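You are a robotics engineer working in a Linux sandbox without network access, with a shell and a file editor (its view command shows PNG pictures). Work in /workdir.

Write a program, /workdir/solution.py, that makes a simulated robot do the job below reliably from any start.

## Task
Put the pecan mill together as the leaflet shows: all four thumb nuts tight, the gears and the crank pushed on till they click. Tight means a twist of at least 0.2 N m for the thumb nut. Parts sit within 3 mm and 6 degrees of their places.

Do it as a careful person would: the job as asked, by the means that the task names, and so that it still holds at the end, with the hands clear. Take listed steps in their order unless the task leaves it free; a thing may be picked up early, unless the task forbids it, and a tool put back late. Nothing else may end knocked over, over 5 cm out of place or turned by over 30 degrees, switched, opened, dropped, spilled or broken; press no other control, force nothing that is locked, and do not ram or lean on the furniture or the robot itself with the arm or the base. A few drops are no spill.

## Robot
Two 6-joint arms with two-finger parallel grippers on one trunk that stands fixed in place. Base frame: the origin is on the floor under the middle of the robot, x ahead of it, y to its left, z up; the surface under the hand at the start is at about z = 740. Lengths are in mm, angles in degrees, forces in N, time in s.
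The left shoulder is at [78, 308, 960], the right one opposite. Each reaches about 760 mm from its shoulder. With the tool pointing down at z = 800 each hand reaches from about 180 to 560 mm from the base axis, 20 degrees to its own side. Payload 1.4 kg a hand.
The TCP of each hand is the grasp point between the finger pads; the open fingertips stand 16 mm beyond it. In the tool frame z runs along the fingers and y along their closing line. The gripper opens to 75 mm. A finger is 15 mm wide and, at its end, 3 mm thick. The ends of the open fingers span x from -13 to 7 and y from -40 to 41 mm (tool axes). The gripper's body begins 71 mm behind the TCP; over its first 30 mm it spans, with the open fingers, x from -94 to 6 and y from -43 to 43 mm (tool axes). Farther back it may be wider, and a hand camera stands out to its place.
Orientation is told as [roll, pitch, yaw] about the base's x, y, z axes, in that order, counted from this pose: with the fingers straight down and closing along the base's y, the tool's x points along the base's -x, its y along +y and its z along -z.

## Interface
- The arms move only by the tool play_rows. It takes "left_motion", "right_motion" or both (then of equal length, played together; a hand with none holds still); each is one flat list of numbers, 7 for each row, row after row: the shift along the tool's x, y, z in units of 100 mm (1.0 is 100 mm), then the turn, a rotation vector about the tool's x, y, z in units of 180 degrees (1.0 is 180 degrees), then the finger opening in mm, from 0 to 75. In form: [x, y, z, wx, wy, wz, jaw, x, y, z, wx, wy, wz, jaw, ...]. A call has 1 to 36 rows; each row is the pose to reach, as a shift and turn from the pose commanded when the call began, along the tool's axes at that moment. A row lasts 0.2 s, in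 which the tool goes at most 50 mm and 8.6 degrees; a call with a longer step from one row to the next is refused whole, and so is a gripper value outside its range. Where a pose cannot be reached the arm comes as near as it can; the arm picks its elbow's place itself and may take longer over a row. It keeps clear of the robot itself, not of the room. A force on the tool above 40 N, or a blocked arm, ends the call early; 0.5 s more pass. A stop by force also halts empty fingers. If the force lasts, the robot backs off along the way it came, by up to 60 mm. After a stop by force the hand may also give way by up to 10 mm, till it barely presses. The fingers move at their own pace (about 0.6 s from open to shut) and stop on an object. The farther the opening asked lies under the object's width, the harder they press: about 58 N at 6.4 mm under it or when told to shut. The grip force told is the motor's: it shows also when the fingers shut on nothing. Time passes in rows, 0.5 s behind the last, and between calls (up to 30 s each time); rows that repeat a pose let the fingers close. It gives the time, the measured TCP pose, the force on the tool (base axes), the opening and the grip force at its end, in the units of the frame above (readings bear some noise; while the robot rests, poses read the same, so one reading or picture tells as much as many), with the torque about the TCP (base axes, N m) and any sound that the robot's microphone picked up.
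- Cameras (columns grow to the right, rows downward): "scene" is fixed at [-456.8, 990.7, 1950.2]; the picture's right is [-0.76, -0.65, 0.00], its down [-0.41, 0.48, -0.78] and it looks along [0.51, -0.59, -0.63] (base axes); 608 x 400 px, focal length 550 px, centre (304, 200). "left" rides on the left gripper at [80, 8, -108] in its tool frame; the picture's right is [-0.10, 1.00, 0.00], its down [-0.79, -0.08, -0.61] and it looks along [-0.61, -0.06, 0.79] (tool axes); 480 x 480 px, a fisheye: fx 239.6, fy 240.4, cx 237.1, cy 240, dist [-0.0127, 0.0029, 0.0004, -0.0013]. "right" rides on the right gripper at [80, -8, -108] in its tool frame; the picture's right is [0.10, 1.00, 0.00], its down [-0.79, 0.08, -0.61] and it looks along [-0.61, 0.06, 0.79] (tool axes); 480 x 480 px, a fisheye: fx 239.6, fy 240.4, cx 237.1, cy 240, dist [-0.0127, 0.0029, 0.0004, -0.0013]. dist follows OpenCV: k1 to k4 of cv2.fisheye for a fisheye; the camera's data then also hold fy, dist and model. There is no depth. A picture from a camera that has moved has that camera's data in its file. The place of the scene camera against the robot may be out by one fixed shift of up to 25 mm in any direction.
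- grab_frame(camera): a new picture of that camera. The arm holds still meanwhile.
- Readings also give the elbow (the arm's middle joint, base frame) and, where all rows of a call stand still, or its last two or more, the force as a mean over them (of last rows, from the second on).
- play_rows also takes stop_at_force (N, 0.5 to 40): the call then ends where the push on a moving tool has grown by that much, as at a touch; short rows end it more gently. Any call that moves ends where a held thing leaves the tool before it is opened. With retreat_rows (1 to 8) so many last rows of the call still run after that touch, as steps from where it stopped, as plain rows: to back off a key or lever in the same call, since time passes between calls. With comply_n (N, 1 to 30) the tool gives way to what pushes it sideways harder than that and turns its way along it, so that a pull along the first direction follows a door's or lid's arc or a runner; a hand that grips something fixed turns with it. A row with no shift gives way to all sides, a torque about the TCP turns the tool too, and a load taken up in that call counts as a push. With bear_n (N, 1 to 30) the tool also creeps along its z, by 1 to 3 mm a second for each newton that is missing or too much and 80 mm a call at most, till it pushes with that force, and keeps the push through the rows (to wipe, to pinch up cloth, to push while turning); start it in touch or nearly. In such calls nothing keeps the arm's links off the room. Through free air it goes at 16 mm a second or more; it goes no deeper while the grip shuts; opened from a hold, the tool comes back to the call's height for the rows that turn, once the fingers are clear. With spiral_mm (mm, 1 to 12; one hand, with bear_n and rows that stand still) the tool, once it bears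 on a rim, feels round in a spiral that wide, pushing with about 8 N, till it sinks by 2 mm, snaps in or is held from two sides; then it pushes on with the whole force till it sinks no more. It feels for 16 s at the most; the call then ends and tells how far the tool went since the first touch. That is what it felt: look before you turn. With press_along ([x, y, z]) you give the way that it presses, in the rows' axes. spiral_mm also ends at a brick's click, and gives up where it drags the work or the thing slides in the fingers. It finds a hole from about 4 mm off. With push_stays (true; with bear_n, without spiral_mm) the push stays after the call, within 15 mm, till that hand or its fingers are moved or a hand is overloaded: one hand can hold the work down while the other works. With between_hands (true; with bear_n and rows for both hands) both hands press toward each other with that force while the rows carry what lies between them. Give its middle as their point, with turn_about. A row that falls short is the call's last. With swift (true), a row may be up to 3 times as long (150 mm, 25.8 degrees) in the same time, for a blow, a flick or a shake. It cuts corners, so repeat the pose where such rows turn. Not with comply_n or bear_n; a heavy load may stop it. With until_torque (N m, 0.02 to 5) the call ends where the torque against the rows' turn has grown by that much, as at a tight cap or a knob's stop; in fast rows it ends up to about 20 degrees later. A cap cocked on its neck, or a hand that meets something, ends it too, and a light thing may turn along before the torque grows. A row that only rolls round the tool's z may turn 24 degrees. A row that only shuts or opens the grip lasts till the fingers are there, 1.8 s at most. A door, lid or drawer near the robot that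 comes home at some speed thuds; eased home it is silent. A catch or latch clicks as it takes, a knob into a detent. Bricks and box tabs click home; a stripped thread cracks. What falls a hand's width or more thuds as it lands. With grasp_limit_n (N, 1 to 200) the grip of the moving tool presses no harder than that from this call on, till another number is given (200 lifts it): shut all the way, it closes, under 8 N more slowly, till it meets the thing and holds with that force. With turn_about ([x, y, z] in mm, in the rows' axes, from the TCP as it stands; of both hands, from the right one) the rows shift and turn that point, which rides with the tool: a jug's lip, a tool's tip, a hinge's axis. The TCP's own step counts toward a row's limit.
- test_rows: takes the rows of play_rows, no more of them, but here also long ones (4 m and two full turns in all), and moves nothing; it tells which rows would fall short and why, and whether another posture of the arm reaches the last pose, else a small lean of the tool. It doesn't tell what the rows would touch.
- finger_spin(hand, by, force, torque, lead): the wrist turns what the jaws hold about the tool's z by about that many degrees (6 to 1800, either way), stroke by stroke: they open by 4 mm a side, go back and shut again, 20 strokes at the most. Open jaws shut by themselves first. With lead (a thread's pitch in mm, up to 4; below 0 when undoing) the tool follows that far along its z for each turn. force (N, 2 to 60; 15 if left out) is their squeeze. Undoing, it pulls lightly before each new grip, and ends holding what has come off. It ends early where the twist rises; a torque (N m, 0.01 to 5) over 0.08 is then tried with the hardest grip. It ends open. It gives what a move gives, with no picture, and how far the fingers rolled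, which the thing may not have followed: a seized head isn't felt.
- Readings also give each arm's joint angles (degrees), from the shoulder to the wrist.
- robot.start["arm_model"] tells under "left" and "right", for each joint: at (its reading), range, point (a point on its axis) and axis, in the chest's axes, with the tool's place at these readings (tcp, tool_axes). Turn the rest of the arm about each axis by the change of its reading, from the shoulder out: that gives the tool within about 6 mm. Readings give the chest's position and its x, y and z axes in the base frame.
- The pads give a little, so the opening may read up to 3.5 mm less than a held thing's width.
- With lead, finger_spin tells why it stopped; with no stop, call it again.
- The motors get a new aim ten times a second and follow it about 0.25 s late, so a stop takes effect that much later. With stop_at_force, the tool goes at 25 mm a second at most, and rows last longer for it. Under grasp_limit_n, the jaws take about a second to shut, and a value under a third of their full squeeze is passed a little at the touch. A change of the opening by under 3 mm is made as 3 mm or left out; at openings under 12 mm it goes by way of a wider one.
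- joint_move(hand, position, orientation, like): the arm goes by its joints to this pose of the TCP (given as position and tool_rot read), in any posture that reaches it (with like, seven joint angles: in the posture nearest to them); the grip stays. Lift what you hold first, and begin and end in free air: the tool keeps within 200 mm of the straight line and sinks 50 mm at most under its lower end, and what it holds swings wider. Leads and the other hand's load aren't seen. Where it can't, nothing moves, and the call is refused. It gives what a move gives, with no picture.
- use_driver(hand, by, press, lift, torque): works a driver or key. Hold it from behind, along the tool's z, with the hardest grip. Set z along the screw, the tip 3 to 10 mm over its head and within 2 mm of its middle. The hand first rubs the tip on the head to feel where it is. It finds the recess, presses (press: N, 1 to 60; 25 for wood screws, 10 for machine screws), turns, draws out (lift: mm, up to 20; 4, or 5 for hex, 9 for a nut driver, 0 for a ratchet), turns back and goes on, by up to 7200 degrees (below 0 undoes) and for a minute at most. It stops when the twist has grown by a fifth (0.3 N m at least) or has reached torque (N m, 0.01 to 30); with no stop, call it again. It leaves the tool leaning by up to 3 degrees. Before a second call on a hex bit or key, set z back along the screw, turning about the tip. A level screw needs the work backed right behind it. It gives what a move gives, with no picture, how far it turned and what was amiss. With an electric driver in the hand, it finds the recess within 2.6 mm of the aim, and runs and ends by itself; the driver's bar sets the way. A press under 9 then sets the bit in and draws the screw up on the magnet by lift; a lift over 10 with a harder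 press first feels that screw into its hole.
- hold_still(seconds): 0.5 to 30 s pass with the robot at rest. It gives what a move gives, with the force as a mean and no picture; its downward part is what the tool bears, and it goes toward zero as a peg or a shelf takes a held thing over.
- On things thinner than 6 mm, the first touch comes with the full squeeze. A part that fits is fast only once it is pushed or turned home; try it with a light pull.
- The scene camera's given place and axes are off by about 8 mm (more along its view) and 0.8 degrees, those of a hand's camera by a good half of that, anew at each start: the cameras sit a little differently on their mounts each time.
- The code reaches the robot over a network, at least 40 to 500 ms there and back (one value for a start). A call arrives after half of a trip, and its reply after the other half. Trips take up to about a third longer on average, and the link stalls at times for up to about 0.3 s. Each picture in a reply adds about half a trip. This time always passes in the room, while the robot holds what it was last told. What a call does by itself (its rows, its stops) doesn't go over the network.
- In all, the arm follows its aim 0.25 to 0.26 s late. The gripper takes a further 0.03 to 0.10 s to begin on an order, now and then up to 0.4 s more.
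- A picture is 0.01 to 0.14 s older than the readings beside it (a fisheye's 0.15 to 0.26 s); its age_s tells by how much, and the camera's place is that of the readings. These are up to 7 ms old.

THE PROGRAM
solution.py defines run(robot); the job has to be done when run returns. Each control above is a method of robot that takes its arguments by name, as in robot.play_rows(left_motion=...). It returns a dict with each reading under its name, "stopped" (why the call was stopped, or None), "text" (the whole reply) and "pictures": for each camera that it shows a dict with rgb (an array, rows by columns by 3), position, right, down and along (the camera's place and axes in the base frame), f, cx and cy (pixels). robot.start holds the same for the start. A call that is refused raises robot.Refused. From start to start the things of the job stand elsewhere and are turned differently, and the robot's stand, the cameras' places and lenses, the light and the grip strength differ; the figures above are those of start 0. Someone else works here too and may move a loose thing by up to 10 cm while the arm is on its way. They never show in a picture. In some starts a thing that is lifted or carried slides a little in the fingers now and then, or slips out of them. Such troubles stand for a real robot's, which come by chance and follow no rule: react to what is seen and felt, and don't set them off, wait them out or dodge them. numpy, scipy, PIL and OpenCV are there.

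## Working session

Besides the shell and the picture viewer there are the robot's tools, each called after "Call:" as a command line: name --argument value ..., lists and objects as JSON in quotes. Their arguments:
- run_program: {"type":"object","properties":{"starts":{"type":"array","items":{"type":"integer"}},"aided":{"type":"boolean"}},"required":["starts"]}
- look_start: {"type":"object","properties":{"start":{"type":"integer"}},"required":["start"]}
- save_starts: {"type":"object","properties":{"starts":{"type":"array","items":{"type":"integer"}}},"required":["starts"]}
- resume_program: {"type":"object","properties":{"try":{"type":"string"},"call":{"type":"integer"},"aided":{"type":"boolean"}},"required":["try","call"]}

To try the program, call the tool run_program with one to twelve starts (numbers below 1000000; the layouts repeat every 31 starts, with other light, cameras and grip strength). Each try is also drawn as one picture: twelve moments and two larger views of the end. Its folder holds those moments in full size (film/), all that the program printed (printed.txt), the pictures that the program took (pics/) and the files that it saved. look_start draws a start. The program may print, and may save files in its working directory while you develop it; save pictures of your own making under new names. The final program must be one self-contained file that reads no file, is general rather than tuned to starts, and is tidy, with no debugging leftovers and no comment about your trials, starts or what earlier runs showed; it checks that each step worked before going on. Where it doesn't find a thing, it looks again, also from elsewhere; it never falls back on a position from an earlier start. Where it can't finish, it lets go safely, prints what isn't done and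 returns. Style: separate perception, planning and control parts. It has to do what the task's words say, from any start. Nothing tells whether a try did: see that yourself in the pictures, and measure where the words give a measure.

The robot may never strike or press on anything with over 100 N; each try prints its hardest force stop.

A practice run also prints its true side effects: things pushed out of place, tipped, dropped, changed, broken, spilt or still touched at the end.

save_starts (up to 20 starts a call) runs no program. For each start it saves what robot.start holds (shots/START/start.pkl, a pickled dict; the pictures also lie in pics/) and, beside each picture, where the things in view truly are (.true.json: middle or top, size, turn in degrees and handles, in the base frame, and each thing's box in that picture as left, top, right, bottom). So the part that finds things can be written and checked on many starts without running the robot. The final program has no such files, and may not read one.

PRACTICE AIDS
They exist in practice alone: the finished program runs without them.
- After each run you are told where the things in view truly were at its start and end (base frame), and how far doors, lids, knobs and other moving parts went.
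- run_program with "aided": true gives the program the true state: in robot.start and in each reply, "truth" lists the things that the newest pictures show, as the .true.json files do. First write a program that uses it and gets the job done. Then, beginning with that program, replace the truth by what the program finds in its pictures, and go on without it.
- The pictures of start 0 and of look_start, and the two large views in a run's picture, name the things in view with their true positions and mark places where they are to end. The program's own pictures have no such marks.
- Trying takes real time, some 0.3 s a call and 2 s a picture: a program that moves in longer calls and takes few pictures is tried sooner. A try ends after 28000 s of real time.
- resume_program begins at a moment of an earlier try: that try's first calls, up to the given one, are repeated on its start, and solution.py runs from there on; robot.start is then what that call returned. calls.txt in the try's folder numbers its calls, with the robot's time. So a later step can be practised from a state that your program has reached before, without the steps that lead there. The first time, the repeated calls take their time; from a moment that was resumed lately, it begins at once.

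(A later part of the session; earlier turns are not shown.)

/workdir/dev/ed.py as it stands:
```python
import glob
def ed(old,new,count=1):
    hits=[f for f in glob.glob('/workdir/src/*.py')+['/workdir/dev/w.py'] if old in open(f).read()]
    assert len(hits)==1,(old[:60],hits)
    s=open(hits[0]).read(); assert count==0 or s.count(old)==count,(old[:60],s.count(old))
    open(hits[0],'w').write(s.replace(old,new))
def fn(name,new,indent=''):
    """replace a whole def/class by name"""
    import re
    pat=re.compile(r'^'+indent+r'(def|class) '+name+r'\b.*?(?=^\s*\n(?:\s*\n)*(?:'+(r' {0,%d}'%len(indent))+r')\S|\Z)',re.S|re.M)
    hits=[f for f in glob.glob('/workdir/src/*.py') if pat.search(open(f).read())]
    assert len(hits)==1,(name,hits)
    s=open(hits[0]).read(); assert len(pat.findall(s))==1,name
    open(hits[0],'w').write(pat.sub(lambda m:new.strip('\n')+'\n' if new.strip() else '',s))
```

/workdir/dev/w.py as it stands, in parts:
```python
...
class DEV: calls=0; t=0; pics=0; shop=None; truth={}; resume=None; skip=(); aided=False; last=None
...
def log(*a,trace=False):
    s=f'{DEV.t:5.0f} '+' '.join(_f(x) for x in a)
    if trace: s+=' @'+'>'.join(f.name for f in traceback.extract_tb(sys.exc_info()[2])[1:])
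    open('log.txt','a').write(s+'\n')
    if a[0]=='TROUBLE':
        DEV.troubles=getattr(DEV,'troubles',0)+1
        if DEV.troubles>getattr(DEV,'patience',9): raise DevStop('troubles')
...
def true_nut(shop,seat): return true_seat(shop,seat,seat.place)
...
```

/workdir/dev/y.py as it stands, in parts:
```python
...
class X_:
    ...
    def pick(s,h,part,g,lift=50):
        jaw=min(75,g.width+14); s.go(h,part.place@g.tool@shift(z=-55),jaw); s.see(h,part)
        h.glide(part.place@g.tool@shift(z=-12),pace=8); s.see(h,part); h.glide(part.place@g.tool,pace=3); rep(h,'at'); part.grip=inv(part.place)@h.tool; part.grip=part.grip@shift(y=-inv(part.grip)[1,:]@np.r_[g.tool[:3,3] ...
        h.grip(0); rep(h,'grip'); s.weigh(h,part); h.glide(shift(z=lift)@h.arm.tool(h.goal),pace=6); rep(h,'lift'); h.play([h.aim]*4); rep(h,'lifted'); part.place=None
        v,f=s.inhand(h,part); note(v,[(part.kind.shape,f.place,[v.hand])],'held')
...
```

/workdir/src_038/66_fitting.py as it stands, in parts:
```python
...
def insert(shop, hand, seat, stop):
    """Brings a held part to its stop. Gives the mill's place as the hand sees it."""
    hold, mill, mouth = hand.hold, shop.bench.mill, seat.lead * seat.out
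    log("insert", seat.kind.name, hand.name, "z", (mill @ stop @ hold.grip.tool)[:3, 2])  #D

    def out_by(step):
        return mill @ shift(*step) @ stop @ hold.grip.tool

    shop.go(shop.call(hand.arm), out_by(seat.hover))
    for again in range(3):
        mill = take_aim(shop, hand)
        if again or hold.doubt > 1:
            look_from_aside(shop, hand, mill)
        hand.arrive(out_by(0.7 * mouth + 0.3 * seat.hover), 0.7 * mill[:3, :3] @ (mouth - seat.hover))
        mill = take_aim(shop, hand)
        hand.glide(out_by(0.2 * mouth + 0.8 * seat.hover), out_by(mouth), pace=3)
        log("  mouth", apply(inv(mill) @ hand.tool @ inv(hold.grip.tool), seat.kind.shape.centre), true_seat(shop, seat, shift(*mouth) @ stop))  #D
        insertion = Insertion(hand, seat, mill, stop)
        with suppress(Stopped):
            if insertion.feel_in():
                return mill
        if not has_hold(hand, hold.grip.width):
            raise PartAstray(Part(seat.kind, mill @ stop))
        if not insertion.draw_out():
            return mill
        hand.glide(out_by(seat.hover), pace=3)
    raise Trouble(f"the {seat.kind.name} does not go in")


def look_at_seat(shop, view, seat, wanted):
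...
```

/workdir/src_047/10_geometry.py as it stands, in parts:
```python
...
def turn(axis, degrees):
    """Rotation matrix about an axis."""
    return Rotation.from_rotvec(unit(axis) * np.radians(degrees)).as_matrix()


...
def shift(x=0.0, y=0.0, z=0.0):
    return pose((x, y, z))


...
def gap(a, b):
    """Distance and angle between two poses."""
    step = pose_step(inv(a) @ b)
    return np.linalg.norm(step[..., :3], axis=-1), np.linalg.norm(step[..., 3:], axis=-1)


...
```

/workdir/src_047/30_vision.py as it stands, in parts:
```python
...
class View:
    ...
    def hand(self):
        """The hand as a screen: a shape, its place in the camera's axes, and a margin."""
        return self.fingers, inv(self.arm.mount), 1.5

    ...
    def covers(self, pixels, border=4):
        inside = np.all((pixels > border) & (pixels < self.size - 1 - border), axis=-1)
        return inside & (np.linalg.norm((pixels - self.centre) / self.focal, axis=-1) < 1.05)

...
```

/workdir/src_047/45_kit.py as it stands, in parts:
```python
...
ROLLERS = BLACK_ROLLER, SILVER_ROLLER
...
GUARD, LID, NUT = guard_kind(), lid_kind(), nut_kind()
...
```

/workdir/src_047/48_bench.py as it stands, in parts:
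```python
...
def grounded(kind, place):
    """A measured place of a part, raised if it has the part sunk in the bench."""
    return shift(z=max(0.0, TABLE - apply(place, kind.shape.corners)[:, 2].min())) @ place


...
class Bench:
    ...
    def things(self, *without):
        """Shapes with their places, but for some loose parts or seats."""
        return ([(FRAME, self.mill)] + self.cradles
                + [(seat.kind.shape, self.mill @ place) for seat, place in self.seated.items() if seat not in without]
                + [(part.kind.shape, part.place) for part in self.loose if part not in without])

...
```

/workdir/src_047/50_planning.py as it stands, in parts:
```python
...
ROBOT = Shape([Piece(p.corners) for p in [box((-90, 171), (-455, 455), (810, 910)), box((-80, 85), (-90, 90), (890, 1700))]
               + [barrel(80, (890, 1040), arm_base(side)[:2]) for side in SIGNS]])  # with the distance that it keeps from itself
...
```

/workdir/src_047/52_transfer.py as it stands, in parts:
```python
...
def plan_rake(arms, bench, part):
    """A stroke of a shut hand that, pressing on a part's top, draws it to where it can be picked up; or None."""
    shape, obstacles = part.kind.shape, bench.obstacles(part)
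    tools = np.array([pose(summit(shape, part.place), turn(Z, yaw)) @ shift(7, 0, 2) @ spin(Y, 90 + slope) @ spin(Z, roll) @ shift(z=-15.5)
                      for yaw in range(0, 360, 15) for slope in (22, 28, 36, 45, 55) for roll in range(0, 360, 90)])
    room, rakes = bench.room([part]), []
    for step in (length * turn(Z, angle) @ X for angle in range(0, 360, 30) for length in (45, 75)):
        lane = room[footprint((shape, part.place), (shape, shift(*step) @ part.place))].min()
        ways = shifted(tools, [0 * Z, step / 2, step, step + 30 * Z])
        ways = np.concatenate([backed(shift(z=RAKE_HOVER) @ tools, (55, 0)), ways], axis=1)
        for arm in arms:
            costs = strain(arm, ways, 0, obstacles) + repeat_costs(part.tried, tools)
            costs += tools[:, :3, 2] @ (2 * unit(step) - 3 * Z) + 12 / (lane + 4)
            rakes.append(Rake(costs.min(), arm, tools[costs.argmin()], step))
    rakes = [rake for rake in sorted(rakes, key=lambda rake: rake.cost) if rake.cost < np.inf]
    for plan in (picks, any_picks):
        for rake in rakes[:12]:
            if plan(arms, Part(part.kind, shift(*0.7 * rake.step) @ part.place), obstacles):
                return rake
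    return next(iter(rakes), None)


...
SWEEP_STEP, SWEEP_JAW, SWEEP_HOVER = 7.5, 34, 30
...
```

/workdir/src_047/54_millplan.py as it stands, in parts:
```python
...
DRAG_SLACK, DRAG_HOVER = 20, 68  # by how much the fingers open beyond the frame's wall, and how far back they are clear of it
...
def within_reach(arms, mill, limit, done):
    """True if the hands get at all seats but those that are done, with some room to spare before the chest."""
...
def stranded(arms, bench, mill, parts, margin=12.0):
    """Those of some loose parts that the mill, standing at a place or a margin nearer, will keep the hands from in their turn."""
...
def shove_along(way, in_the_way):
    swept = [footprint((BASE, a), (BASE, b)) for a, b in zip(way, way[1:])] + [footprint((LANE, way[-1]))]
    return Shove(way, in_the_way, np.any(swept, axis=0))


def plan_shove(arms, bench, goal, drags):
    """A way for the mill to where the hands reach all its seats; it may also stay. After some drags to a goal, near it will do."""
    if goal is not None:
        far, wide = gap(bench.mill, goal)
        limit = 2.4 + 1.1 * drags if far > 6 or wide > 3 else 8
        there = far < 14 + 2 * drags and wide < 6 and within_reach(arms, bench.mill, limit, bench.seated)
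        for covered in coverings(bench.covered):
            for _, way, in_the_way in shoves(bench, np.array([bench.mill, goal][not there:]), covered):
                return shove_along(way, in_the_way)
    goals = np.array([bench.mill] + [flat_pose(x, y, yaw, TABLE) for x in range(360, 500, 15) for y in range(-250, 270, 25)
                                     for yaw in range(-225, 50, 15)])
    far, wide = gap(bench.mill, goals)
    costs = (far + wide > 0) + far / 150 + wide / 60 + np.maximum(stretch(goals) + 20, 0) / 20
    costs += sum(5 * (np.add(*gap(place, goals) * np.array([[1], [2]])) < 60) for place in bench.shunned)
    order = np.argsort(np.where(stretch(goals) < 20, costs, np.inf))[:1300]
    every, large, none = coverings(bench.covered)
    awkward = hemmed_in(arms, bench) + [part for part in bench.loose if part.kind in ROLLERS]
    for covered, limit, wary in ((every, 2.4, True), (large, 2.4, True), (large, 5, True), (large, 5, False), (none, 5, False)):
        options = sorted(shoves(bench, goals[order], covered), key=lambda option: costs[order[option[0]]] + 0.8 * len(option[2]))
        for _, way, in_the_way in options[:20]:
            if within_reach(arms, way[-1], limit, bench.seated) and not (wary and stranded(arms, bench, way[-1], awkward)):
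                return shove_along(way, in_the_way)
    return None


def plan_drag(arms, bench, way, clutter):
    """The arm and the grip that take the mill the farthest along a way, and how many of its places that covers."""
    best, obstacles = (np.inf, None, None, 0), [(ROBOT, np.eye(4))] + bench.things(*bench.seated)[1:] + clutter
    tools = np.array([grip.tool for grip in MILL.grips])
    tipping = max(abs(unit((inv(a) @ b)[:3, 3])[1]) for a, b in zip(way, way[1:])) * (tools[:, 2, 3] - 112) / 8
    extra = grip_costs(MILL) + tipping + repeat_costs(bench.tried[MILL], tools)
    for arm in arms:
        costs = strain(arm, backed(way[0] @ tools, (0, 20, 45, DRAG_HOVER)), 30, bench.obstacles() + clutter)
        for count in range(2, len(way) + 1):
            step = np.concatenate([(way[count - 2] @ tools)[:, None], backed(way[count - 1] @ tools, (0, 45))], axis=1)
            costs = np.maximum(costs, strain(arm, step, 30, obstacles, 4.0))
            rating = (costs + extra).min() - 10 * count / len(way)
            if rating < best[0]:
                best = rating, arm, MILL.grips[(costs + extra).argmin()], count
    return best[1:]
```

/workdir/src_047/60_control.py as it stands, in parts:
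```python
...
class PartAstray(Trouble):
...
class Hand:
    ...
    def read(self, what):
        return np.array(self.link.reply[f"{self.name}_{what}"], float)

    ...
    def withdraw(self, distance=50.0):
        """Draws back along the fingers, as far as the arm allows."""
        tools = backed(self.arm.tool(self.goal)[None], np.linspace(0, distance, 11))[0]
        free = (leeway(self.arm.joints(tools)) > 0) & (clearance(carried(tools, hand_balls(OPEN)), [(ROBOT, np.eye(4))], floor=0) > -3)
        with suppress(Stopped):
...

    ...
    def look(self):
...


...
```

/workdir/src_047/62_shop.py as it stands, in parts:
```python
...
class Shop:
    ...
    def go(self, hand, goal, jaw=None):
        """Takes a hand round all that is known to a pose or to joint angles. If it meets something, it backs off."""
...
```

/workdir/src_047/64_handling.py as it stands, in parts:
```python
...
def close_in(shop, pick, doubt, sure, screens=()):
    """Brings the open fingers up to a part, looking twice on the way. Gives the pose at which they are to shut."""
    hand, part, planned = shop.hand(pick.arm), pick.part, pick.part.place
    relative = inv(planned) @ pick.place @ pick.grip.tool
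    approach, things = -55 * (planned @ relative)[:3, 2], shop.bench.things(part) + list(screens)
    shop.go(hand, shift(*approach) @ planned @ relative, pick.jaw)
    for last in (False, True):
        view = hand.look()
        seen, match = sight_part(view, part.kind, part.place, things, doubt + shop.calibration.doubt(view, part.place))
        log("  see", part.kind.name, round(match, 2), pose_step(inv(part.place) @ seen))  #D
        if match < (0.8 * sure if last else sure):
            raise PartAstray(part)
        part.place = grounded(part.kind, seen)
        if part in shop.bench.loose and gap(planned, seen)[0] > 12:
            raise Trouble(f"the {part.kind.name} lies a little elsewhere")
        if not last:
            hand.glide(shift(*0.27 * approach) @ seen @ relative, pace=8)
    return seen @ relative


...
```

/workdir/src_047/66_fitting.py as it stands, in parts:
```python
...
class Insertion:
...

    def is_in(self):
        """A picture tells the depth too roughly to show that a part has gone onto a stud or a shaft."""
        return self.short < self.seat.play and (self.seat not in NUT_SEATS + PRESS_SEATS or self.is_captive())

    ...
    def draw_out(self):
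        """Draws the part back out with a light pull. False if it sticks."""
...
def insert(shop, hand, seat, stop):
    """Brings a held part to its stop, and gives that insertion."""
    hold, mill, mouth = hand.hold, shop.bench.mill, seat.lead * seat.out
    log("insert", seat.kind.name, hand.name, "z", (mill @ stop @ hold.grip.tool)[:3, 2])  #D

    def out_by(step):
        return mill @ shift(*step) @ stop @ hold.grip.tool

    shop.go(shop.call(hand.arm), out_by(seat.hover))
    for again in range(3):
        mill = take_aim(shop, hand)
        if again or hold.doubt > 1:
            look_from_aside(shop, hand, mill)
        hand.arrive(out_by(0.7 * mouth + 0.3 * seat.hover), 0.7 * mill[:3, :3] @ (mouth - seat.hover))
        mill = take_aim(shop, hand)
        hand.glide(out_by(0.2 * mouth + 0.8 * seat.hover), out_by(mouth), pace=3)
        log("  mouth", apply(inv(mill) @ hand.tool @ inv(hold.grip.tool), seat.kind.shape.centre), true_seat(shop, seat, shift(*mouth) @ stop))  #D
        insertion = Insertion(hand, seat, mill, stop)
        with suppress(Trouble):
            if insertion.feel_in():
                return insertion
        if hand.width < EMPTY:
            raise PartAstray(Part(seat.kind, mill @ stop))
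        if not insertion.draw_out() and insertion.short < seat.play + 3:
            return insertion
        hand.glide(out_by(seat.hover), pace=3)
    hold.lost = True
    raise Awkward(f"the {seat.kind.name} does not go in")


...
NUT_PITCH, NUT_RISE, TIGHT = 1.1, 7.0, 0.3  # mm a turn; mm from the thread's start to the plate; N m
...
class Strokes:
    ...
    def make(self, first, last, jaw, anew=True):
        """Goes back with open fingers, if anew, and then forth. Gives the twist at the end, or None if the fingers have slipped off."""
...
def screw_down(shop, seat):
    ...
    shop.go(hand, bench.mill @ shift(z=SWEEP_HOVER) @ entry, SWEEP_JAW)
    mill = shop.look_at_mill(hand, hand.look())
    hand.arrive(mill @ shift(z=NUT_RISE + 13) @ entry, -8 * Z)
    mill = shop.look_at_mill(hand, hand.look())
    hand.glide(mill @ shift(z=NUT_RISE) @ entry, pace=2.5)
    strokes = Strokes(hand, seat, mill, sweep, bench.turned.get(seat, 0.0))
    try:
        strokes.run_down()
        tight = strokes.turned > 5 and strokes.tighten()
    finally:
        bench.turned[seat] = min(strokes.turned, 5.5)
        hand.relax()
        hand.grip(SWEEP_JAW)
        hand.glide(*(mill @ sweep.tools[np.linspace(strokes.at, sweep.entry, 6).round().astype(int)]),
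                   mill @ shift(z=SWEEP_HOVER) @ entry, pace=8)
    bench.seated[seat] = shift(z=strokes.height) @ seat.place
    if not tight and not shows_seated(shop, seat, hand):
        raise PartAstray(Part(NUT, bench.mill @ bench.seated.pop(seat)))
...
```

```bash
cd /workdir; cat src/60_control.py
```

```text
# ---------------------------------------------------------------- control: one arm

FRICTION = np.array([0.22, 0.7, 0.42, 0.45, 0.45, 0.45])  # degrees by which each joint trails its aim


class Trouble(Exception):
    """A step has not worked out."""


class Stopped(Trouble):
    """The robot has ended a move early."""


class NoWay(Trouble):
    """A hand cannot get to a pose."""


class OutOfReach(Trouble):
    """The hands cannot work at a seat as the mill stands."""


class Awkward(Trouble):
    """A step has not worked out in a way that the arm's posture may have to do with."""


class MillAstray(Trouble):
    """The mill does not show where it should."""


class PartAstray(Trouble):
    def __init__(self, part):
        super().__init__(f"the {part.kind.name} is not where it was")
        self.part = part


class Link:
    """The robot, with its newest readings and the sounds that it has heard."""

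    def __init__(self, robot):
        self.robot, self.reply, self.heard = robot, robot.start, ""

    def play(self, **arguments):
        """Plays rows. Gives why they have ended early, if they have."""
        self.reply = self.robot.play_rows(**arguments)
        self.heard += "".join(line for line in self.reply["text"].splitlines() if "heard" in line)
        count_call(self.reply)  #D
        return self.reply["stopped"] or next((line for line in self.reply["text"].splitlines() if "out of reach" in line), None)

    @property
    def clicked(self):
        return "snap" in self.heard or "click" in self.heard

    def move(self, hand, tool, joints):
        """Sends a hand to a pose by its joints. False if the robot refuses."""
        angles = Rotation.from_matrix(tool[:3, :3] * (-1, 1, -1)).as_euler("xyz", degrees=True)
        try:
            self.reply = self.robot.joint_move(hand=hand, position=tool[:3, 3].tolist(), orientation=angles.tolist(),
                                               like=np.insert(joints, 2, 0).tolist())
        except self.robot.Refused:
            log("  refused", str(sys.exc_info()[1])[:150])  #D
            return False
        count_call(self.reply)  #D
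        return not self.reply["stopped"]

    def picture(self, camera):
        count_call(None)  #D
        return self.robot.grab_frame(camera=camera)["pictures"][camera]


class Hand:
    """One arm and its gripper. Poses are true ones.

    Rows count from `aim`, which is what the soft joints were last told. It is `adrift` while it is known but roughly.
    """

    def __init__(self, link, name):
        self.link, self.name, self.side, self.jaw, self.hold = link, name, SIDES[name], OPEN, None
        self.aim, self.goal, self.adrift, self.trim = self.joints, self.joints, True, np.zeros(6)
        self.bumps, self.lookouts = [], []  # joint positions at which it has been stopped, and from which it has looked round
        self.arm = Arm(self.side, inv(self.read_pose) @ camera_pose(link.reply["pictures"][name]))

    def read(self, what):
        return np.array(self.link.reply[f"{self.name}_{what}"], float)

    @property
    def read_pose(self):
        rotation = Rotation.from_euler("xyz", self.read("tool_rot"), degrees=True).as_matrix()
        return pose(self.read("position"), rotation * (-1, 1, -1))

    @property
    def joints(self):
        told = np.delete(self.read("joint angles"), 2)
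        return told + np.clip(np.nan_to_num(solve(self.side, self.read_pose) - told), -0.05, 0.05)

    @property
    def tool(self):
        return self.arm.tool(self.joints)

    @property
    def lag(self):
        return gap(self.tool, self.arm.tool(self.goal))[0]

    @property
    def width(self):
        return float(self.read("grip_width"))

    def twist(self, axis):
        """The torque that the hand bears about the z axis of a pose."""
        lever = (self.tool - axis)[:3, 3] / 1000
        return (self.read("wrist_torque") + np.cross(lever, self.read("force"))) @ axis[:3, 2]

    def rows(self, aims, jaws):
        here = inv(chain(self.side, self.aim)[1])
        steps = pose_step(here @ chain(self.side, np.array(aims))[1])
        return np.c_[steps / (100, 100, 100, 180, 180, 180), jaws].ravel().tolist()

    def fine_steps(self, aims, last, millimetres=48.0, degrees=8.4):
        """For each aim the steps through joint space, each short enough for a row, that lead to it."""
        steps = []
        for aim in aims:
            for count in range(1, 200):
                way = last + np.linspace(0, 1, count + 1)[:, None] * (aim - last)
                tools = chain(self.side, way)[1]
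                far, wide = gap(tools[:-1], tools[1:])
                if far.max() < millimetres and wide.max() < degrees:
                    break
            steps.append(way[1:])
            last = aim
        return steps

    def play(self, aims, jaw=None):
        """Runs through joint aims, with one opening for all or for each."""
        steps = self.fine_steps(np.clip(aims, LIMITS[:, 0], LIMITS[:, 1]), self.aim)
        jaws = np.broadcast_to(np.clip(self.jaw if jaw is None else jaw, 0, OPEN), len(steps))
        aims, jaws = np.vstack(steps), np.repeat(jaws, [len(s) for s in steps])
        for k in range(0, len(aims), 36):
            rows = slice(k, k + 36)
            stop = self.link.play(**{f"{self.name}_motion": self.rows(aims[rows], jaws[rows])})
            if stop:
                log("  STOP", self.name, "at", self.joints, "rows", aims[rows][0], aims[rows][-1], [l for l in self.link.reply["text"].splitlines() if "reach" in l or "stop" in l][:2])  #D
                self.note_stop(stop, np.vstack([self.aim, aims[rows]]), jaws[rows])
                raise Stopped(f"the {self.name} arm stopped: {stop}")
            self.aim, self.jaw = aims[rows][-1], float(jaws[rows][-1])

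    def note_stop(self, stop, aims, jaws):
        """Works out what the arm has last been told when rows through some aims have ended early."""
        row = min(int(re.findall(r"row (\d+)", f"{stop} row {len(jaws)}")[0]), len(jaws))
        self.aim, self.goal, self.jaw, self.adrift = self.joints, self.joints, float(jaws[row - 1]), True
        if not self.link.reply["stopped"]:  # the row has fallen short
            way = np.linspace(aims[row - 1], aims[row], 11)
            self.aim = way[np.linalg.norm(way - self.joints, axis=1).argmin()]
        self.anchor(self.straining(self.joints, np.zeros(3)))

    def anchor(self, aim):
        """Sets an aim near by outright, if the robot allows it."""
        if self.link.move(self.name, chain(self.side, aim)[1], aim):
            log("  anchor", self.name, self.aim - aim, self.joints - aim)  #D
            self.aim, self.adrift = aim, False

    def straining(self, joints, force, torque=(0, 0, 0)):
        """The aim at which the arm bears its load at a joint position, and exerts a force and a torque."""
        if np.isnan(joints).any():
            raise Awkward(f"the {self.name} arm is too short")
        weight, centre = self.hold.load if self.hold else (0.0, np.zeros(3))
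        lever = chain(self.side, joints)[1][:3, :3] @ centre / 1000
        return strained(self.side, joints, force + weight * Z, torque + np.cross(lever, weight * Z)) + self.trim

    def follow(self, way, force=(0, 0, 0), jaw=None):
        """Runs through joint positions, aiming beyond each by the joints' friction."""
        aims, at, lead = [], self.joints, np.zeros(6)
        for joints in way:
            moving = abs(joints - at) > 0.08
            at, lead = np.where(moving, joints, at), np.where(moving, np.sign(joints - at) * FRICTION, lead)
            aims.append(self.straining(joints, force) + lead)
        self.goal = np.array(way[-1])
        self.play(aims, jaw)

    def travel(self, waypoints, jaw=None, pace=35.0):
        """Goes through joint waypoints, so many mm a row, slowing down at each. The fingers move on the later half of the way."""
        self.trim, way = np.zeros(6), [self.goal]
        if self.adrift:
            self.anchor(self.straining(self.joints, np.zeros(3)))
        for steps in self.fine_steps(waypoints, self.goal, pace, pace / 5.4):
            way += list(steps[:-1])
            way += [way[-1] + (steps[-1] - way[-1]) * share for share in (0.55, 0.8, 0.93, 1.0)]
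        self.follow(way[1:], jaw=None if jaw is None else np.where(np.arange(1, len(way)) < len(way) / 2, self.jaw, jaw))
        if self.adrift or self.lag > 15:
            self.anchor(self.aim)
        if self.lag > 30:
            self.goal = self.joints
            raise Stopped(f"the {self.name} arm is held back")

    def retrace(self, waypoints):
        """Takes note of where the arm has been stopped on a way, and goes back a little along it."""
        steps = np.vstack([joint_line(a, b) for a, b in zip(waypoints, waypoints[1:])])
        reached = np.linalg.norm(steps - self.joints, axis=1).argmin()
        self.bumps += [self.joints, steps[reached]]
        self.travel([steps[max(reached - 8, 0)]], pace=14)

    def glide(self, *tools, pace=4.0, **options):
        """Moves the tool straight through poses, so many mm a row."""
        way = []
        for start, end in zip([self.arm.tool(self.goal), *tools], tools):
            far, wide = gap(start, end)
            way += [blend(start, end, s) for s in np.linspace(0, 1, int(max(far, 2 * wide) / pace) + 2)[1:]]
        self.follow(self.arm.joints(np.array(way + way[-1:])), **options)

    def arrive(self, tool, way_in, within=0.8):
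        """Comes to a pose along a short way, again and again, trimming the aim by what it misses."""
        across = np.eye(3) - 0.75 * np.outer(unit(way_in), unit(way_in))
        for _ in range(4):
            self.glide(shift(*-way_in) @ tool, tool, pace=3)
            if np.linalg.norm(across @ (self.tool - tool)[:3, 3]) < within:
                break
            self.trim = np.clip(self.trim + 0.8 * (self.goal - self.joints), -1, 1)

    def lean(self, tool, force, torque=(0, 0, 0)):
        """Builds up a push at a pose."""
        goal = self.arm.joints(tool)
        last, aim, self.goal = self.aim, self.straining(goal, force, torque), goal
        self.play([last + (aim - last) * min(1, k / 4) for k in range(1, 7)])

    def relax(self):
        """Stops pushing, where the hand is."""
        self.trim = np.zeros(6)
        with suppress(Stopped):
            self.lean(self.tool, np.zeros(3))

    def grip(self, jaw):
        self.play([self.aim] * 2, jaw)

    def withdraw(self, distance=50.0):
        """Draws back along the fingers, as far as the arm allows."""
        tools = backed(self.arm.tool(self.goal)[None], np.linspace(0, distance, 11))[0]
        free = (leeway(self.arm.joints(tools)) > 0) & (clearance(carried(tools, hand_balls(OPEN)), [(ROBOT, np.eye(4))], floor=0) > -3)
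        with suppress(Stopped):
            self.glide(tools[max(np.cumprod(free).sum() - 1, 0)], pace=6)

    def release(self, jaw, distance=50.0):
        """Lets go of something that stands firm, and draws back."""
        self.relax()
        with suppress(Stopped):
            self.grip(jaw)
        self.withdraw(distance)

    def look(self):
        return View(self.link.picture(self.name), self.arm, self.width)


class Hold:
    """A part in a hand: the grip as it was meant, as it was taken, and as the newest picture shows it."""

    def __init__(self, arm, part, grip, miss):
        self.arm, self.part, self.kind, self.meant = arm, part, part.kind, grip
        self.taken = grip.tool @ step_pose(miss * (1, 0, 1, 0, 1, 0))  # shutting fingers centre a part and square it
        self.grip, self.cost, self.matches, self.lost = grip._replace(tool=self.taken), 0.0, [], False
        self.doubt = 2.0 if part.kind in (WHITE, BLUE) else 1.0  # bearings show only their narrow sides

    @property
    def load(self):
        return self.kind.weight, apply(inv(self.grip.tool), self.kind.shape.centre)
```

```bash
cd /workdir; cat src/62_shop.py; cat src/48_bench.py
```

```text
# ---------------------------------------------------------------- control: getting about and looking round

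UNKNOWN = [(ROBOT, np.eye(4)), (Shape([box((-500, 1500), (-900, 900), (700, OVERHEAD - 30))]), np.eye(4))]
SLIM = 4.0  # the opening at which the fingers hide the least


class Shop:
    """Both hands, and what they know of the bench."""

    def __init__(self, robot):
        self.link = Link(robot)
        self.hands = [Hand(self.link, name) for name in SIDES]
        self.arms = [hand.arm for hand in self.hands]
        self.calibration, self.bench, self.chance = Calibration(self.arms), None, np.random.default_rng(0)

    def hand(self, arm):
        return self.hands[self.arms.index(arm)]

    def other(self, hand):
        return self.hands[hand is self.hands[0]]

    def lacking(self):
        return self.bench.lacking(*[hand.hold for hand in self.hands if hand.hold])

    @staticmethod
    def balls(hand, jaw=None):
        """Balls round a hand and what it holds, in tool axes; also with the fingers at another opening."""
        narrow, wide = sorted((round(hand.width), round(hand.width if jaw is None else jaw)))
        held = [carried(inv(hand.hold.grip.tool), hand.hold.kind.balls)] if hand.hold else []
        return np.vstack([hand_balls(wide), hand_balls(narrow)[:60 * (wide > narrow + 8):3], *held])

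    def body(self, hand):
        return arm_body(hand.side, hand.joints, hand.tool, self.balls(hand))

    def go(self, hand, goal, jaw=None):
        """Takes a hand round all that is known to a pose or to joint angles. If it meets something, it backs off."""
        if hand.jaw == 0 and not hand.hold:
            hand.release(hand.width + 12)
        start, goal = hand.goal, hand.arm.joints(goal) if goal.ndim == 2 else goal
        obstacles = (self.bench.obstacles() if self.bench else UNKNOWN) + [self.body(self.other(hand))]
        for clutter in (self.bench.clutter if self.bench else [], []) if leeway(goal) > -2 else ():
            way, lack = route(hand.arm, start, goal, self.balls(hand, jaw), obstacles + clutter, hand.bumps, self.chance, bool(hand.hold))
            if lack > 15: log("  route lacks", round(lack), way is not None and len(way), bool(clutter))  #D
            if way is not None:
                try:
                    return hand.travel(way, jaw, max(35 - lack, 14))
                except Stopped as stop:
                    if "left the tool" not in str(stop):
                        hand.retrace([start, *way])
                    raise
        raise NoWay(f"the {hand.name} hand finds no way")

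    def park(self, hand):
        if abs(hand.goal - PARK).max() > 5:
            self.go(hand, PARK)

    def call(self, arm):
        """The hand of an arm, with the other one out of its way."""
        hand = self.hand(arm)
        self.park(self.other(hand))
        return hand

    def vantages(self, hand, spot, outlook, screens):
        """Joint positions, well clear of all that is known, at which a hand sees a spot past some screens."""
        choices = lookouts(hand.arm, spot, outlook)
        tools, obstacles = hand.arm.tool(choices), self.bench.obstacles() + self.bench.clutter
        obstacles += [self.body(other) for other in self.hands if other.hold]
        clear = np.isfinite(strain(hand.arm, tools[:, None], OPEN, obstacles, 4.0))
        clear &= clearance(carried(tools, hand_balls(OPEN)), obstacles) > 25
        for shape, place in screens:
            target = apply(inv(place), [spot])
            if shape.depth(target)[0] > 5 and shape.radius > 50:
                clear[clear] = [not shape.hides(target, eye, 4.0)[0] for eye in (inv(place) @ tools[clear] @ hand.arm.mount)[:, :3, 3]]
        return choices[clear]

    def gaze(self, hand, spot, count, outlook=GAZE):
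        """Up to so many pictures of a spot, one after the other, from unlike sides."""
        if self.bench:
            choices = self.vantages(hand, spot, outlook, self.bench.things() if spot[2] < TABLE + 140 else [])
        else:
            choices = lookouts(hand.arm, spot, outlook._replace(lowest=OVERHEAD))
        for joints in spread_out(choices, [*SURVEY, *hand.lookouts[-9:]], min(count, len(choices))):
            hand.lookouts.append(joints)
            try:
                self.go(self.call(hand.arm), joints, SLIM)
            except (Stopped, NoWay):
                continue
            yield hand.look()

    def gaze_near(self, spot, count, outlook=GAZE):
        """Pictures of a spot by the free hand that is nearer to it, and by the other if these are too few."""
        hands = sorted((hand for hand in self.hands if not hand.hold), key=lambda hand: -hand.side * spot[1])
        return islice((view for hand in hands for view in self.gaze(hand, spot, count, outlook)), count)

    def overview(self):
        views = []
        for hand in self.hands:
            if not hand.hold:
                for joints in SURVEY:
                    self.go(self.call(hand.arm), joints, SLIM)
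                    views.append(hand.look())
        return views

    def fit_mounts(self, start):
        """Finds how the cameras sit on the hands."""
        views = []
        for hand in self.hands:
            own = [View(start["pictures"][hand.name], hand.arm, hand.width)]
            hand.travel([PARK], OPEN)
            own.append(hand.look())
            hand.arm.mount = inv(max((fit_mount(view) for view in own), key=lambda fit: fit.score).place)
            views += own
        return views

    def locate_mill(self, views):
        """Finds the frame from closer pictures of where some pictures show red, or of where it was. These are added to them."""
        for count in (4, 7):
            spot = spot_mill(views)[0] if views else self.bench.mill[:3, 3]
            target = spot + (TOP if self.bench else 90) * Z
            close = [view for hand in self.hands if not hand.hold for view in self.gaze(hand, target, count)]
            views += close
            mill = find_mill(close, spot, self.calibration) if close else None
            if mill:
                return mill
        raise Trouble("the mill's frame is not to be found")

    def survey(self):
        """Finds the frame, the parts and the free room on the bench."""
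        views = self.fit_mounts(self.link.robot.start) + self.overview()
        mill = self.locate_mill(views)
        finds, doubtful = take_stock(views, KIT, Bench(mill.place), self.calibration)
        places = settle(finds, self.calibration)
        self.bench = Bench(mill.place)
        for find, place in zip(finds, places):
            self.bench.add(find.kind, place)
        log("stock", self.bench.mill[:2, 3], round(yaw_of(self.bench.mill)), "lacking", [k.name for k in self.lacking()], [a.errors for a in self.arms])  #D
        self.chart(views)
        if self.lacking():
            self.search(doubtful, views)
            self.chart(views)

    def chart(self, views):
        self.bench.chart(bare_share(views, self.bench.things() + [(CHEST, np.eye(4))]) > 0.5)

    def search(self, spots, views=None):
        """Looks for the lacking parts: at some spots, and then wherever the pictures show the least."""
        views, around = ([], spots[0] if spots else None) if views is None else (views, None)
        for attempt, mark in enumerate((1.0, 0.96, 0.91, 0.85)):
            if attempt == 2 and around is not None or not (spots or views):
                views, around = views + self.overview(), None
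            for spot in spots[:2]:
                views += self.gaze_near(np.r_[spot[:2], TABLE + 10], 3, CLOSE if attempt else GAZE)
            for spot in list(least_seen(views, self.bench, 2, around)) if attempt or around is None else ():
                views += self.gaze_near(spot, 3)
            finds, spots = take_stock(views, self.lacking(), self.bench, self.calibration, around, mark=mark)
            for find in finds:
                self.bench.add(find.kind, self.inspect(find) if find.kind.tumbles and find.kind in self.bench.handled else find.place)
            log("search", attempt, len(views), [(f.kind.name, f.place[:3, 3].round(), round(f.score, 2)) for f in finds], "doubtful", np.round(spots))  #D
            if not self.lacking():
                return

    def inspect(self, find):
        """The place of a found part by pictures from close by and low down, which tell better how it lies."""
        spot = apply(find.place, find.kind.shape.centre)
        views = list(self.gaze_near(spot, 4, SIDELONG))
        views += self.gaze_near(spot, 5 - len(views), CLOSE._replace(distances=(170, 220)))
        finds = take_stock(views, {find.kind: 1}, self.bench, self.calibration, spot, 70)[0] if len(views) > 2 else []
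        log("  inspect", len(views), [(f.place[:3, 3], f.place[:3, 2] * 10, round(f.score, 2)) for f in [find, *finds]], true_all(self, find.kind))  #D
        for view in views[:3]: note(view, "inspect", ((finds or [find])[0].kind.shape, inv(view.camera) @ (finds or [find])[0].place, [view.hand]))  #D
        return (finds or [find])[0].place

    def look_at_mill(self, hand, view, sideways=3.0, yaw=1.0):
        """The mill's place as a hand sees it from where it is, which is what counts for that hand's next moves."""
        held = [(hand.hold.kind.shape, hand.tool @ inv(hand.hold.grip.tool))] if hand.hold else []
        mill, match = sight_mill(view, self.bench, self.calibration, held, sideways, yaw)
        log("  mill", hand.name, round(match, 2), pose_step(inv(self.bench.mill) @ mill))  #D
        if match < 0.4:
            raise MillAstray("the mill is not where it was")
        far, wide = gap(upright(mill), self.bench.mill)
        if far > 6 or wide > 2.5:
            self.bench.mill = upright(mill)
        return mill
# ---------------------------------------------------------------- planning: what is known of the bench

CELLS = bench_grid(CELL)[:, :, 0, :2]


def cell_of(points):
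    index = np.round((points[..., :2] - CELLS[0, 0]) / CELL).astype(int)
    return tuple(np.clip(index[..., k], 0, CELLS.shape[k] - 1) for k in (0, 1))


def footprint(*things):
    """The cells within the convex outline of shapes at their places."""
    rows, columns = cell_of(np.vstack([apply(place, shape.corners) for shape, place in things]))
    return cv2.fillConvexPoly(np.zeros(CELLS.shape[:2], np.uint8), cv2.convexHull(np.int32(np.c_[columns, rows])), 1) > 0


def opened(cells, size):
    return cv2.morphologyEx(np.uint8(cells), cv2.MORPH_OPEN, np.ones((size, size))) > 0


class Clutter:
    """Whatever else stands on the bench, as an obstacle. Wide things are taken to rise away from the robot."""

    def __init__(self, covered):
        height = np.float32(opened(covered, 9))[::2, ::2]
        for row in range(1, len(height)):
            height[row] *= min(1, row) * np.minimum(height[row - 1] + 4 * CELL, 270)
        levels = np.arange(1, 330, 2 * CELL)
        self.distance = np.float16(2 * CELL * distance_transform_edt(height[..., None] < levels) - CELL)
        self.corners = np.array([[*CELLS[0, 0], TABLE], [*CELLS[-1, -1], TABLE + 270]])

    def depth(self, points):
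        rows, columns = cell_of(points)
        levels = np.clip(np.round((points[:, 2] - TABLE) / (2 * CELL)).astype(int), 0, self.distance.shape[2] - 1)
        return self.distance[rows // 2, columns // 2, levels]


def grounded(kind, place):
    """A measured place of a part, raised if it has the part sunk in the bench."""
    return shift(z=max(0.0, TABLE - apply(place, kind.shape.corners)[:, 2].min())) @ place


def repeat_costs(tried, tools):
    """What some tool poses cost for being like those that have been tried."""
    return sum(4 * (np.add(*gap(tool, tools)) < 22) for tool in tried)


class Part:
    def __init__(self, kind, place, tried=()):
        self.kind, self.place = kind, grounded(kind, place)
        self.tried = tried  # tool poses at which a part of its kind has not been taken well
        self.put_back = 0  # how often it has been laid down again for want of a sure hold

    @property
    def doubt(self):
        return bench_doubt(self.place, 6, self.kind.lift, 4)

    @property
    def strikes(self):
        return sum(gap(tool, self.place)[0] < 70 for tool in self.tried)


class Bench:
    """The mill's place, the places of its seated parts in its axes, the loose parts, and what else takes up room."""

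    def __init__(self, mill):
        self.mill, self.seated, self.turned, self.loose, self.cradles = mill, {}, {}, [], []
        self.fixed, self.shunned = [], []  # parts that cannot be moved aside, and places of the mill that have not served
        self.spurned, self.handled = [], set()  # arms and grips that have not served, and kinds that may have fallen
        self.tried = defaultdict(list)
        self.covered, self.top, self.clutter = np.zeros(CELLS.shape[:2], bool), np.zeros(CELLS.shape[:2], bool), []

    def add(self, kind, place):
        self.loose.append(Part(kind, place, self.tried[kind]))
        if kind in ROLLERS and place[2, 3] > TABLE + 23.5:
            self.cradles.append((CRADLE, flat_pose(*place[:2, 3], heading(place[:3, 1]) - 90, place[2, 3])))
            self.match_rollers()

    def match_rollers(self):
        """Rollers that share a cradle point the same way, which the silver one's long shaft shows best."""
        pair = [part for kind in ROLLERS for part in self.loose if part.kind is kind and part.place[2, 3] > TABLE + 23.5]
        if len(pair) == 2 and pair[0].place[:3, 1] @ pair[1].place[:3, 1] < -0.9:
            pair[0].place = pair[0].place @ spin(Z, 180)

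    def lacking(self, *held):
        """How many parts of each kind are not accounted for."""
        known = [thing.kind for thing in [*self.loose, *self.seated, *held]]
        return {kind: count - known.count(kind) for kind, count in KIT.items() if count > known.count(kind)}

    def things(self, *without):
        """Shapes with their places, but for some loose parts or seats."""
        return ([(FRAME, self.mill)] + self.cradles
                + [(seat.kind.shape, self.mill @ place) for seat, place in self.seated.items() if seat not in without]
                + [(part.kind.shape, part.place) for part in self.loose if part not in without])

    def obstacles(self, *without):
        return [(ROBOT, np.eye(4))] + self.things(*without)

    def chart(self, bare):
        """Takes note of the cells that do not look bare. Between and behind the known things there surely is bench."""
        things = self.things()
        self.top |= footprint(*things, *[(shape, shift(150, 100 * i) @ place) for shape, place in things for i in SIGNS])
        self.covered = opened(~bare, 2)
        self.clutter = [(Clutter(self.covered & ~footprint(*things)), np.eye(4))]

    def room(self, without=(), kept_free=False):
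        """For each cell the distance to the nearest thing; the bench is taken to end just beyond its sure part."""
        taken = self.covered | kept_free | (distance_transform_edt(~self.top) > 12 / CELL)
        for thing in self.things(*without):
            taken |= footprint(thing)
        return CELL * distance_transform_edt(~taken)
```

```bash
cd /workdir; cat > /tmp/e1.py <<'EOF'
exec(open('/workdir/dev/ed.py').read())
ed('''    shop.go(hand, shift(*approach) @ planned @ relative, pick.jaw)
    for last in (False, True):
        view = hand.look()
''','''    shop.go(hand, shift(*approach) @ planned @ relative, pick.jaw)
    earlier, earlier_match = planned, 0.0
    for last in (False, True):
        view = hand.look()
''')
ed('''            raise PartAstray(part)
        part.place = grounded(part.kind, seen)
''','''            raise PartAstray(part)
        if match < 0.8 * earlier_match and gap(earlier, seen)[0] > 5:  # this is something behind the part
            seen = earlier
        earlier, earlier_match, part.place = seen, match, grounded(part.kind, seen)
''')
ed('''    def is_in(self):
        """A picture tells the depth too roughly to show that a part has gone onto a stud or a shaft."""
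        return self.short < self.seat.play and (''','''    def is_in(self, spare=0.0):
        """A picture tells the depth too roughly to show that a part has gone onto a stud or a shaft."""
        return self.short < self.seat.play + spare and (''')
ed('''        if not insertion.draw_out() and insertion.short < seat.play + 3:
            return insertion
''','''        if not insertion.draw_out():
            if insertion.is_in(3):
                return insertion
            if seat.kind is NUT:  # it has caught under something
                hand.withdraw(20)
''')
fn('tighten','''
    def tighten(self, steps):
        """Turns the nut with the hardest grip, by so many poses at a time, till it resists enough. True if it does."""
        firsts = range(0, len(self.tools) - steps, steps)
        idle = [self.make(first, first + steps, SWEEP_JAW, not first) or 0.0 for first in firsts]
        for _ in range(3):
            rises = []
            for first, free in zip(firsts, idle):
                twist = self.make(first, first + steps, 0, not first)
                log("  hard", steps, first, round(self.turned, 1), twist and round(twist - free, 2), "w", self.hand.width, true_nut(DEV.shop, DEV.seat))  #D
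                if twist is None or self.hand.width < 19:
                    return False
                rises.append(twist - free)
                if rises[-1] > 1.4 * TIGHT or min([0, *rises][-2:]) > TIGHT:
                    return True
        return False
''','    ')
ed('''        tight = strokes.turned > 5 and strokes.tighten()
''','''        tight = strokes.turned > 5 and any(map(strokes.tighten, (2, 3)))
''')
ed('''    for step in (length * turn(Z, angle) @ X for angle in range(0, 360, 30) for length in (45, 75)):
''','''    lengths = (30, 42) if part.kind in ROLLERS else (45, 75)  # a roller takes its cradle along
    for step in (length * turn(Z, angle) @ X for angle in range(0, 360, 30) for length in lengths):
''')
ed('''            if within_reach(arms, way[-1], limit, bench.seated) and not (wary and stranded(arms, bench, way[-1], awkward)):
                return shove_along(way, in_the_way)
''','''            if (within_reach(arms, way[-1], limit, bench.seated) and not (wary and stranded(arms, bench, way[-1], awkward))
                    and (np.allclose(way[0], way[-1]) or plan_drag(arms, bench, way[:2], [], in_the_way)[0])):
                return shove_along(way, in_the_way)
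''')
ed('''def plan_drag(arms, bench, way, clutter):
    """The arm and the grip that take the mill the farthest along a way, and how many of its places that covers."""
    best, obstacles = (np.inf, None, None, 0), [(ROBOT, np.eye(4))] + bench.things(*bench.seated)[1:] + clutter
''','''def plan_drag(arms, bench, way, clutter, without=()):
    """The arm and the grip that take the mill the farthest along a way, and how many of its places that covers."""
    best, obstacles = (np.inf, None, None, 0), [(ROBOT, np.eye(4))] + bench.things(*bench.seated, *without)[1:] + clutter
''')
ed('''(0, 20, 45, DRAG_HOVER)), 30, bench.obstacles() + clutter)''','''(0, 20, 45, DRAG_HOVER)), 30, bench.obstacles(*without) + clutter)''')
EOF
python3 /tmp/e1.py; sed -n 344,370p src/52_transfer.py; grep -h "  hard" runs/047*/log.txt | head -60
```

```text
Sweep = namedtuple("Sweep", "rating arm tools entry")  # the hand comes down from above one of the poses
SWEEP_STEP, SWEEP_JAW, SWEEP_HOVER = 7.5, 34, 30


def plan_sweep(arms, seat, mill, obstacles):
    """The hand and its poses, in the mill's axes, for the best clockwise stroke on a nut that has come down."""
    best = Sweep(-np.inf, None, None, 0)
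    turns = np.array([spin(Z, -angle) for angle in np.arange(0, 450, SWEEP_STEP)])
    for grip in [g for g in pinches((0, 0, 11), Y, 26, ((0, 0, 8.5),)) if g.tool[2, 2] < -0.7]:
        tools = seat.place @ turns @ grip.tool
        for arm in arms:
            strains, entries = [strain(arm, shifted(mill @ tools, np.outer(heights, Z)), SWEEP_JAW, obstacles, least)
                                for heights, least in (((0, 8), 2.0), ((18, SWEEP_HOVER), 0.0))]
            smooth, run = abs(np.diff(arm.joints(mill @ tools), axis=0, prepend=0)).max(axis=1) < 4 * SWEEP_STEP, 0
            for k in range(len(tools)):
                run = (run * smooth[k] + 1) * np.isfinite(strains[k])
                length = min(run, 12)
                first = k + 1 - (run + length) // 2
                chosen = slice(first, first + length)
                if length > 3 and entries[chosen].min() < np.inf:
                    rating = np.log(length - 2) - 0.9 * np.arccos(-grip.tool[2, 2]) - 0.1 * strains[chosen].mean()
                    if rating > best.rating:
                        best = Sweep(rating, arm, tools[chosen], entries[chosen].argmin())
    return best
 1205   hard 0 6.2 0.4 w 25.7 [TRUE [[97.9 125.1 8.0] 110 0 [740.0 757.0]]]
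 1207   hard 2 6.3 0.14 w 25.2 [TRUE [[97.9 125.1 8.0] 110 0 [740.0 757.0]]]
 1208   hard 4 6.3 0.51 w 24.2 [TRUE [[97.9 125.1 8.0] 110 0 [740.0 757.0]]]
 1493   hard 0 6.2 0.25 w 25.7 [TRUE [[56.9 412.6 8.0] -68 0 [740.0 757.0]]]
 1494   hard 2 6.3 -0.03 w 24.4 [TRUE [[56.9 412.6 8.0] -68 0 [740.0 757.0]]]
 1496   hard 4 6.3 0.58 w 24.2 [TRUE [[56.9 412.6 8.0] -68 0 [740.0 757.0]]]
 1788   hard 0 6.2 0.05 w 24.2 [TRUE [[-74.2 -43.2 163.0] -77 0 [895.0 912.0]]]
 1789   hard 2 6.3 0.37 w 23.9 [TRUE [[-74.2 -43.2 163.0] -87 0 [895.0 912.0]]]
 1791   hard 4 6.3 0.51 w 24.2 [TRUE [[-74.2 -43.2 163.0] -100 0 [895.0 912.0]]]
 2252   hard 0 6.2 0.27 w 25.5 [TRUE [[74.1 -42.9 163.0] 115 0 [895.0 912.0]]]
 2254   hard 2 6.3 0.23 w 25.5 [TRUE [[74.1 -42.9 163.0] 113 0 [895.0 912.0]]]
 2255   hard 4 6.3 0.28 w 24.2 [TRUE [[74.1 -42.9 163.0] 113 0 [895.0 912.0]]]
 2257   hard 6 6.4 0.53 w 24.2 [TRUE [[74.1 -42.9 163.0] 102 0 [895.0 912.0]]]
 2226   hard 0 6.2 0.34 w 24.1 [TRUE [[-74.7 44.1 163.0] -119 0 [895.0 912.0]]]
 2228   hard 2 6.3 0.39 w 24.1 [TRUE [[-74.7 44.1 163.0] -132 0 [895.0 912.0]]]
 2556   hard 0 6.3 0.33 w 23.8 [TRUE [[73.8 45.4 163.0] 114 0 [895.0 912.0]]]
 2558   hard 2 6.3 0.4 w 24.1 [TRUE [[73.8 45.4 163.0] 102 0 [895.0 912.0]]]
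 2846   hard 0 6.2 0.38 w 25.8 [TRUE [[-74.1 -42.3 163.0] 168 0 [895.0 912.0]]]
 2847   hard 2 6.3 -0.04 w 24.5 [TRUE [[-74.1 -42.3 163.0] 168 0 [895.0 912.0]]]
 2849   hard 4 6.3 0.46 w 23.8 [TRUE [[-74.1 -42.3 163.0] 160 0 [895.0 912.0]]]
 3174   hard 0 6.2 0.03 w 24.1 [TRUE [[74.4 -43.1 163.0] -15 0 [895.0 912.0]]]
 3176   hard 2 6.3 0.29 w 23.8 [TRUE [[74.4 -43.1 163.0] -21 0 [895.0 912.0]]]
 3177   hard 4 6.3 0.38 w 23.8 [TRUE [[74.4 -43.1 163.0] -32 0 [895.0 912.0]]]
 3179   hard 6 6.3 0.58 w 24.1 [TRUE [[74.4 -43.1 163.0] -42 0 [895.0 912.0]]]
 1542   hard 0 6.0 0.06 w 24.8 [TRUE [[-15.3 208.3 8.0] 98 0 [740.0 757.0]]]
 1545   hard 0 6.1 0.3 w 25.5 [TRUE [[-15.3 208.3 8.0] 98 0 [740.0 757.0]]]
 1549   hard 0 6.1 0.48 w 25.5 [TRUE [[-15.3 208.3 8.0] 98 0 [740.0 757.0]]]
 1823   hard 0 6.2 0.16 w 25.9 [TRUE [[74.9 44.7 163.0] 66 0 [895.0 912.0]]]
 1824   hard 2 6.3 0.19 w 25.5 [TRUE [[74.9 44.7 163.0] 63 0 [895.0 912.0]]]
 1826   hard 4 6.3 0.4 w 24.1 [TRUE [[74.9 44.7 163.0] 63 0 [895.0 912.0]]]
 1827   hard 6 6.4 0.67 w 24.1 [TRUE [[74.9 44.7 163.0] 52 0 [895.0 912.0]]]
 2201   hard 0 6.2 0.42 w 24.8 [TRUE [[-73.2 44.3 163.0] 168 0 [895.0 912.0]]]
 2509   hard 0 6.7 0.42 w 24.1 [TRUE [[74.3 -43.3 163.0] 93 0 [895.0 912.0]]]
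 2511   hard 2 6.7 0.66 w 24.1 [TRUE [[74.3 -43.3 163.0] 80 0 [895.0 912.0]]]
 1834   hard 0 6.2 0.48 w 25.5 [TRUE [[-74.2 45.4 163.0] 16 0 [895.0 912.0]]]
 2142   hard 0 6.2 0.42 w 24.2 [TRUE [[74.2 45.5 163.0] -49 0 [895.0 912.0]]]
 2426   hard 0 6.2 0.17 w 24.7 [TRUE [[-74.7 -43.1 163.0] -52 0 [895.0 912.0]]]
 2428   hard 2 6.3 0.33 w 24.2 [TRUE [[-74.7 -43.1 163.0] -59 0 [895.0 912.0]]]
 2429   hard 4 6.3 0.57 w 24.2 [TRUE [[-74.7 -43.1 163.0] -72 0 [895.0 912.0]]]
 3010   hard 0 6.0 0.36 w 26.0 [TRUE [[73.8 -43.0 163.0] -139 0 [895.0 912.0]]]
 3014   hard 0 6.1 0.51 w 25.2 [TRUE [[73.8 -43.0 163.0] -152 0 [895.0 912.0]]]
 1556   hard 0 6.9 0.32 w 24.3 [TRUE [[-73.6 44.6 163.0] 136 0 [895.0 912.0]]]
 1558   hard 2 7.0 0.57 w 24.3 [TRUE [[-73.6 44.6 163.0] 123 0 [895.0 912.0]]]
 2109   hard 0 8.0 0.35 w 25.8 [TRUE [[74.4 45.4 163.0] 134 0 [895.0 912.0]]]
 2112   hard 0 8.1 0.46 w 24.5 [TRUE [[74.4 45.4 163.0] 121 0 [895.0 912.0]]]
 2430   hard 0 6.2 0.22 w 25.3 [TRUE [[-73.7 -42.7 163.0] -78 0 [895.0 912.0]]]
 2432   hard 2 6.3 0.46 w 25.3 [TRUE [[-73.7 -42.7 163.0] -91 0 [895.0 912.0]]]
 3281   hard 0 8.0 0.29 w 25.8 [TRUE [[-73.0 -43.9 163.0] -90 0 [895.0 912.0]]]
 3285   hard 0 8.1 0.44 w 25.3 [TRUE [[-73.0 -43.9 163.0] -90 0 [895.0 912.0]]]
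 1362   hard 0 6.5 0.03 w 24.1 [TRUE [[-74.6 45.0 163.0] 29 0 [895.0 912.0]]]
 1363   hard 2 6.5 0.38 w 24.1 [TRUE [[-74.6 45.0 163.0] 19 0 [895.0 912.0]]]
 1365   hard 4 6.5 0.55 w 24.1 [TRUE [[-74.6 45.0 163.0] 6 0 [895.0 912.0]]]
 1711   hard 0 6.2 0.41 w 24.1 [TRUE [[74.8 44.7 163.0] 58 0 [895.0 912.0]]]
 1713   hard 2 6.3 0.7 w 24.1 [TRUE [[74.8 44.7 163.0] 44 0 [895.0 912.0]]]
 2048   hard 0 6.9 0.43 w 24.1 [TRUE [[-74.3 -42.1 163.0] -19 0 [895.0 912.0]]]
 2406   hard 0 6.0 0.1 w 25.9 [TRUE [[73.5 -43.0 163.0] -78 0 [895.0 912.0]]]
 2408   hard 2 6.1 0.3 w 25.9 [TRUE [[73.5 -43.0 163.0] -92 0 [895.0 912.0]]]
 2410   hard 4 6.1 0.47 w 25.9 [TRUE [[73.5 -43.0 163.0] -105 0 [895.0 912.0]]]
 1561   hard 0 6.9 0.52 w 24.3 [TRUE [[-74.1 45.3 163.0] -80 0 [895.0 912.0]]]
 1949   hard 0 6.0 0.44 w 25.9 [TRUE [[75.1 44.6 163.0] 126 0 [895.0 912.0]]]
```

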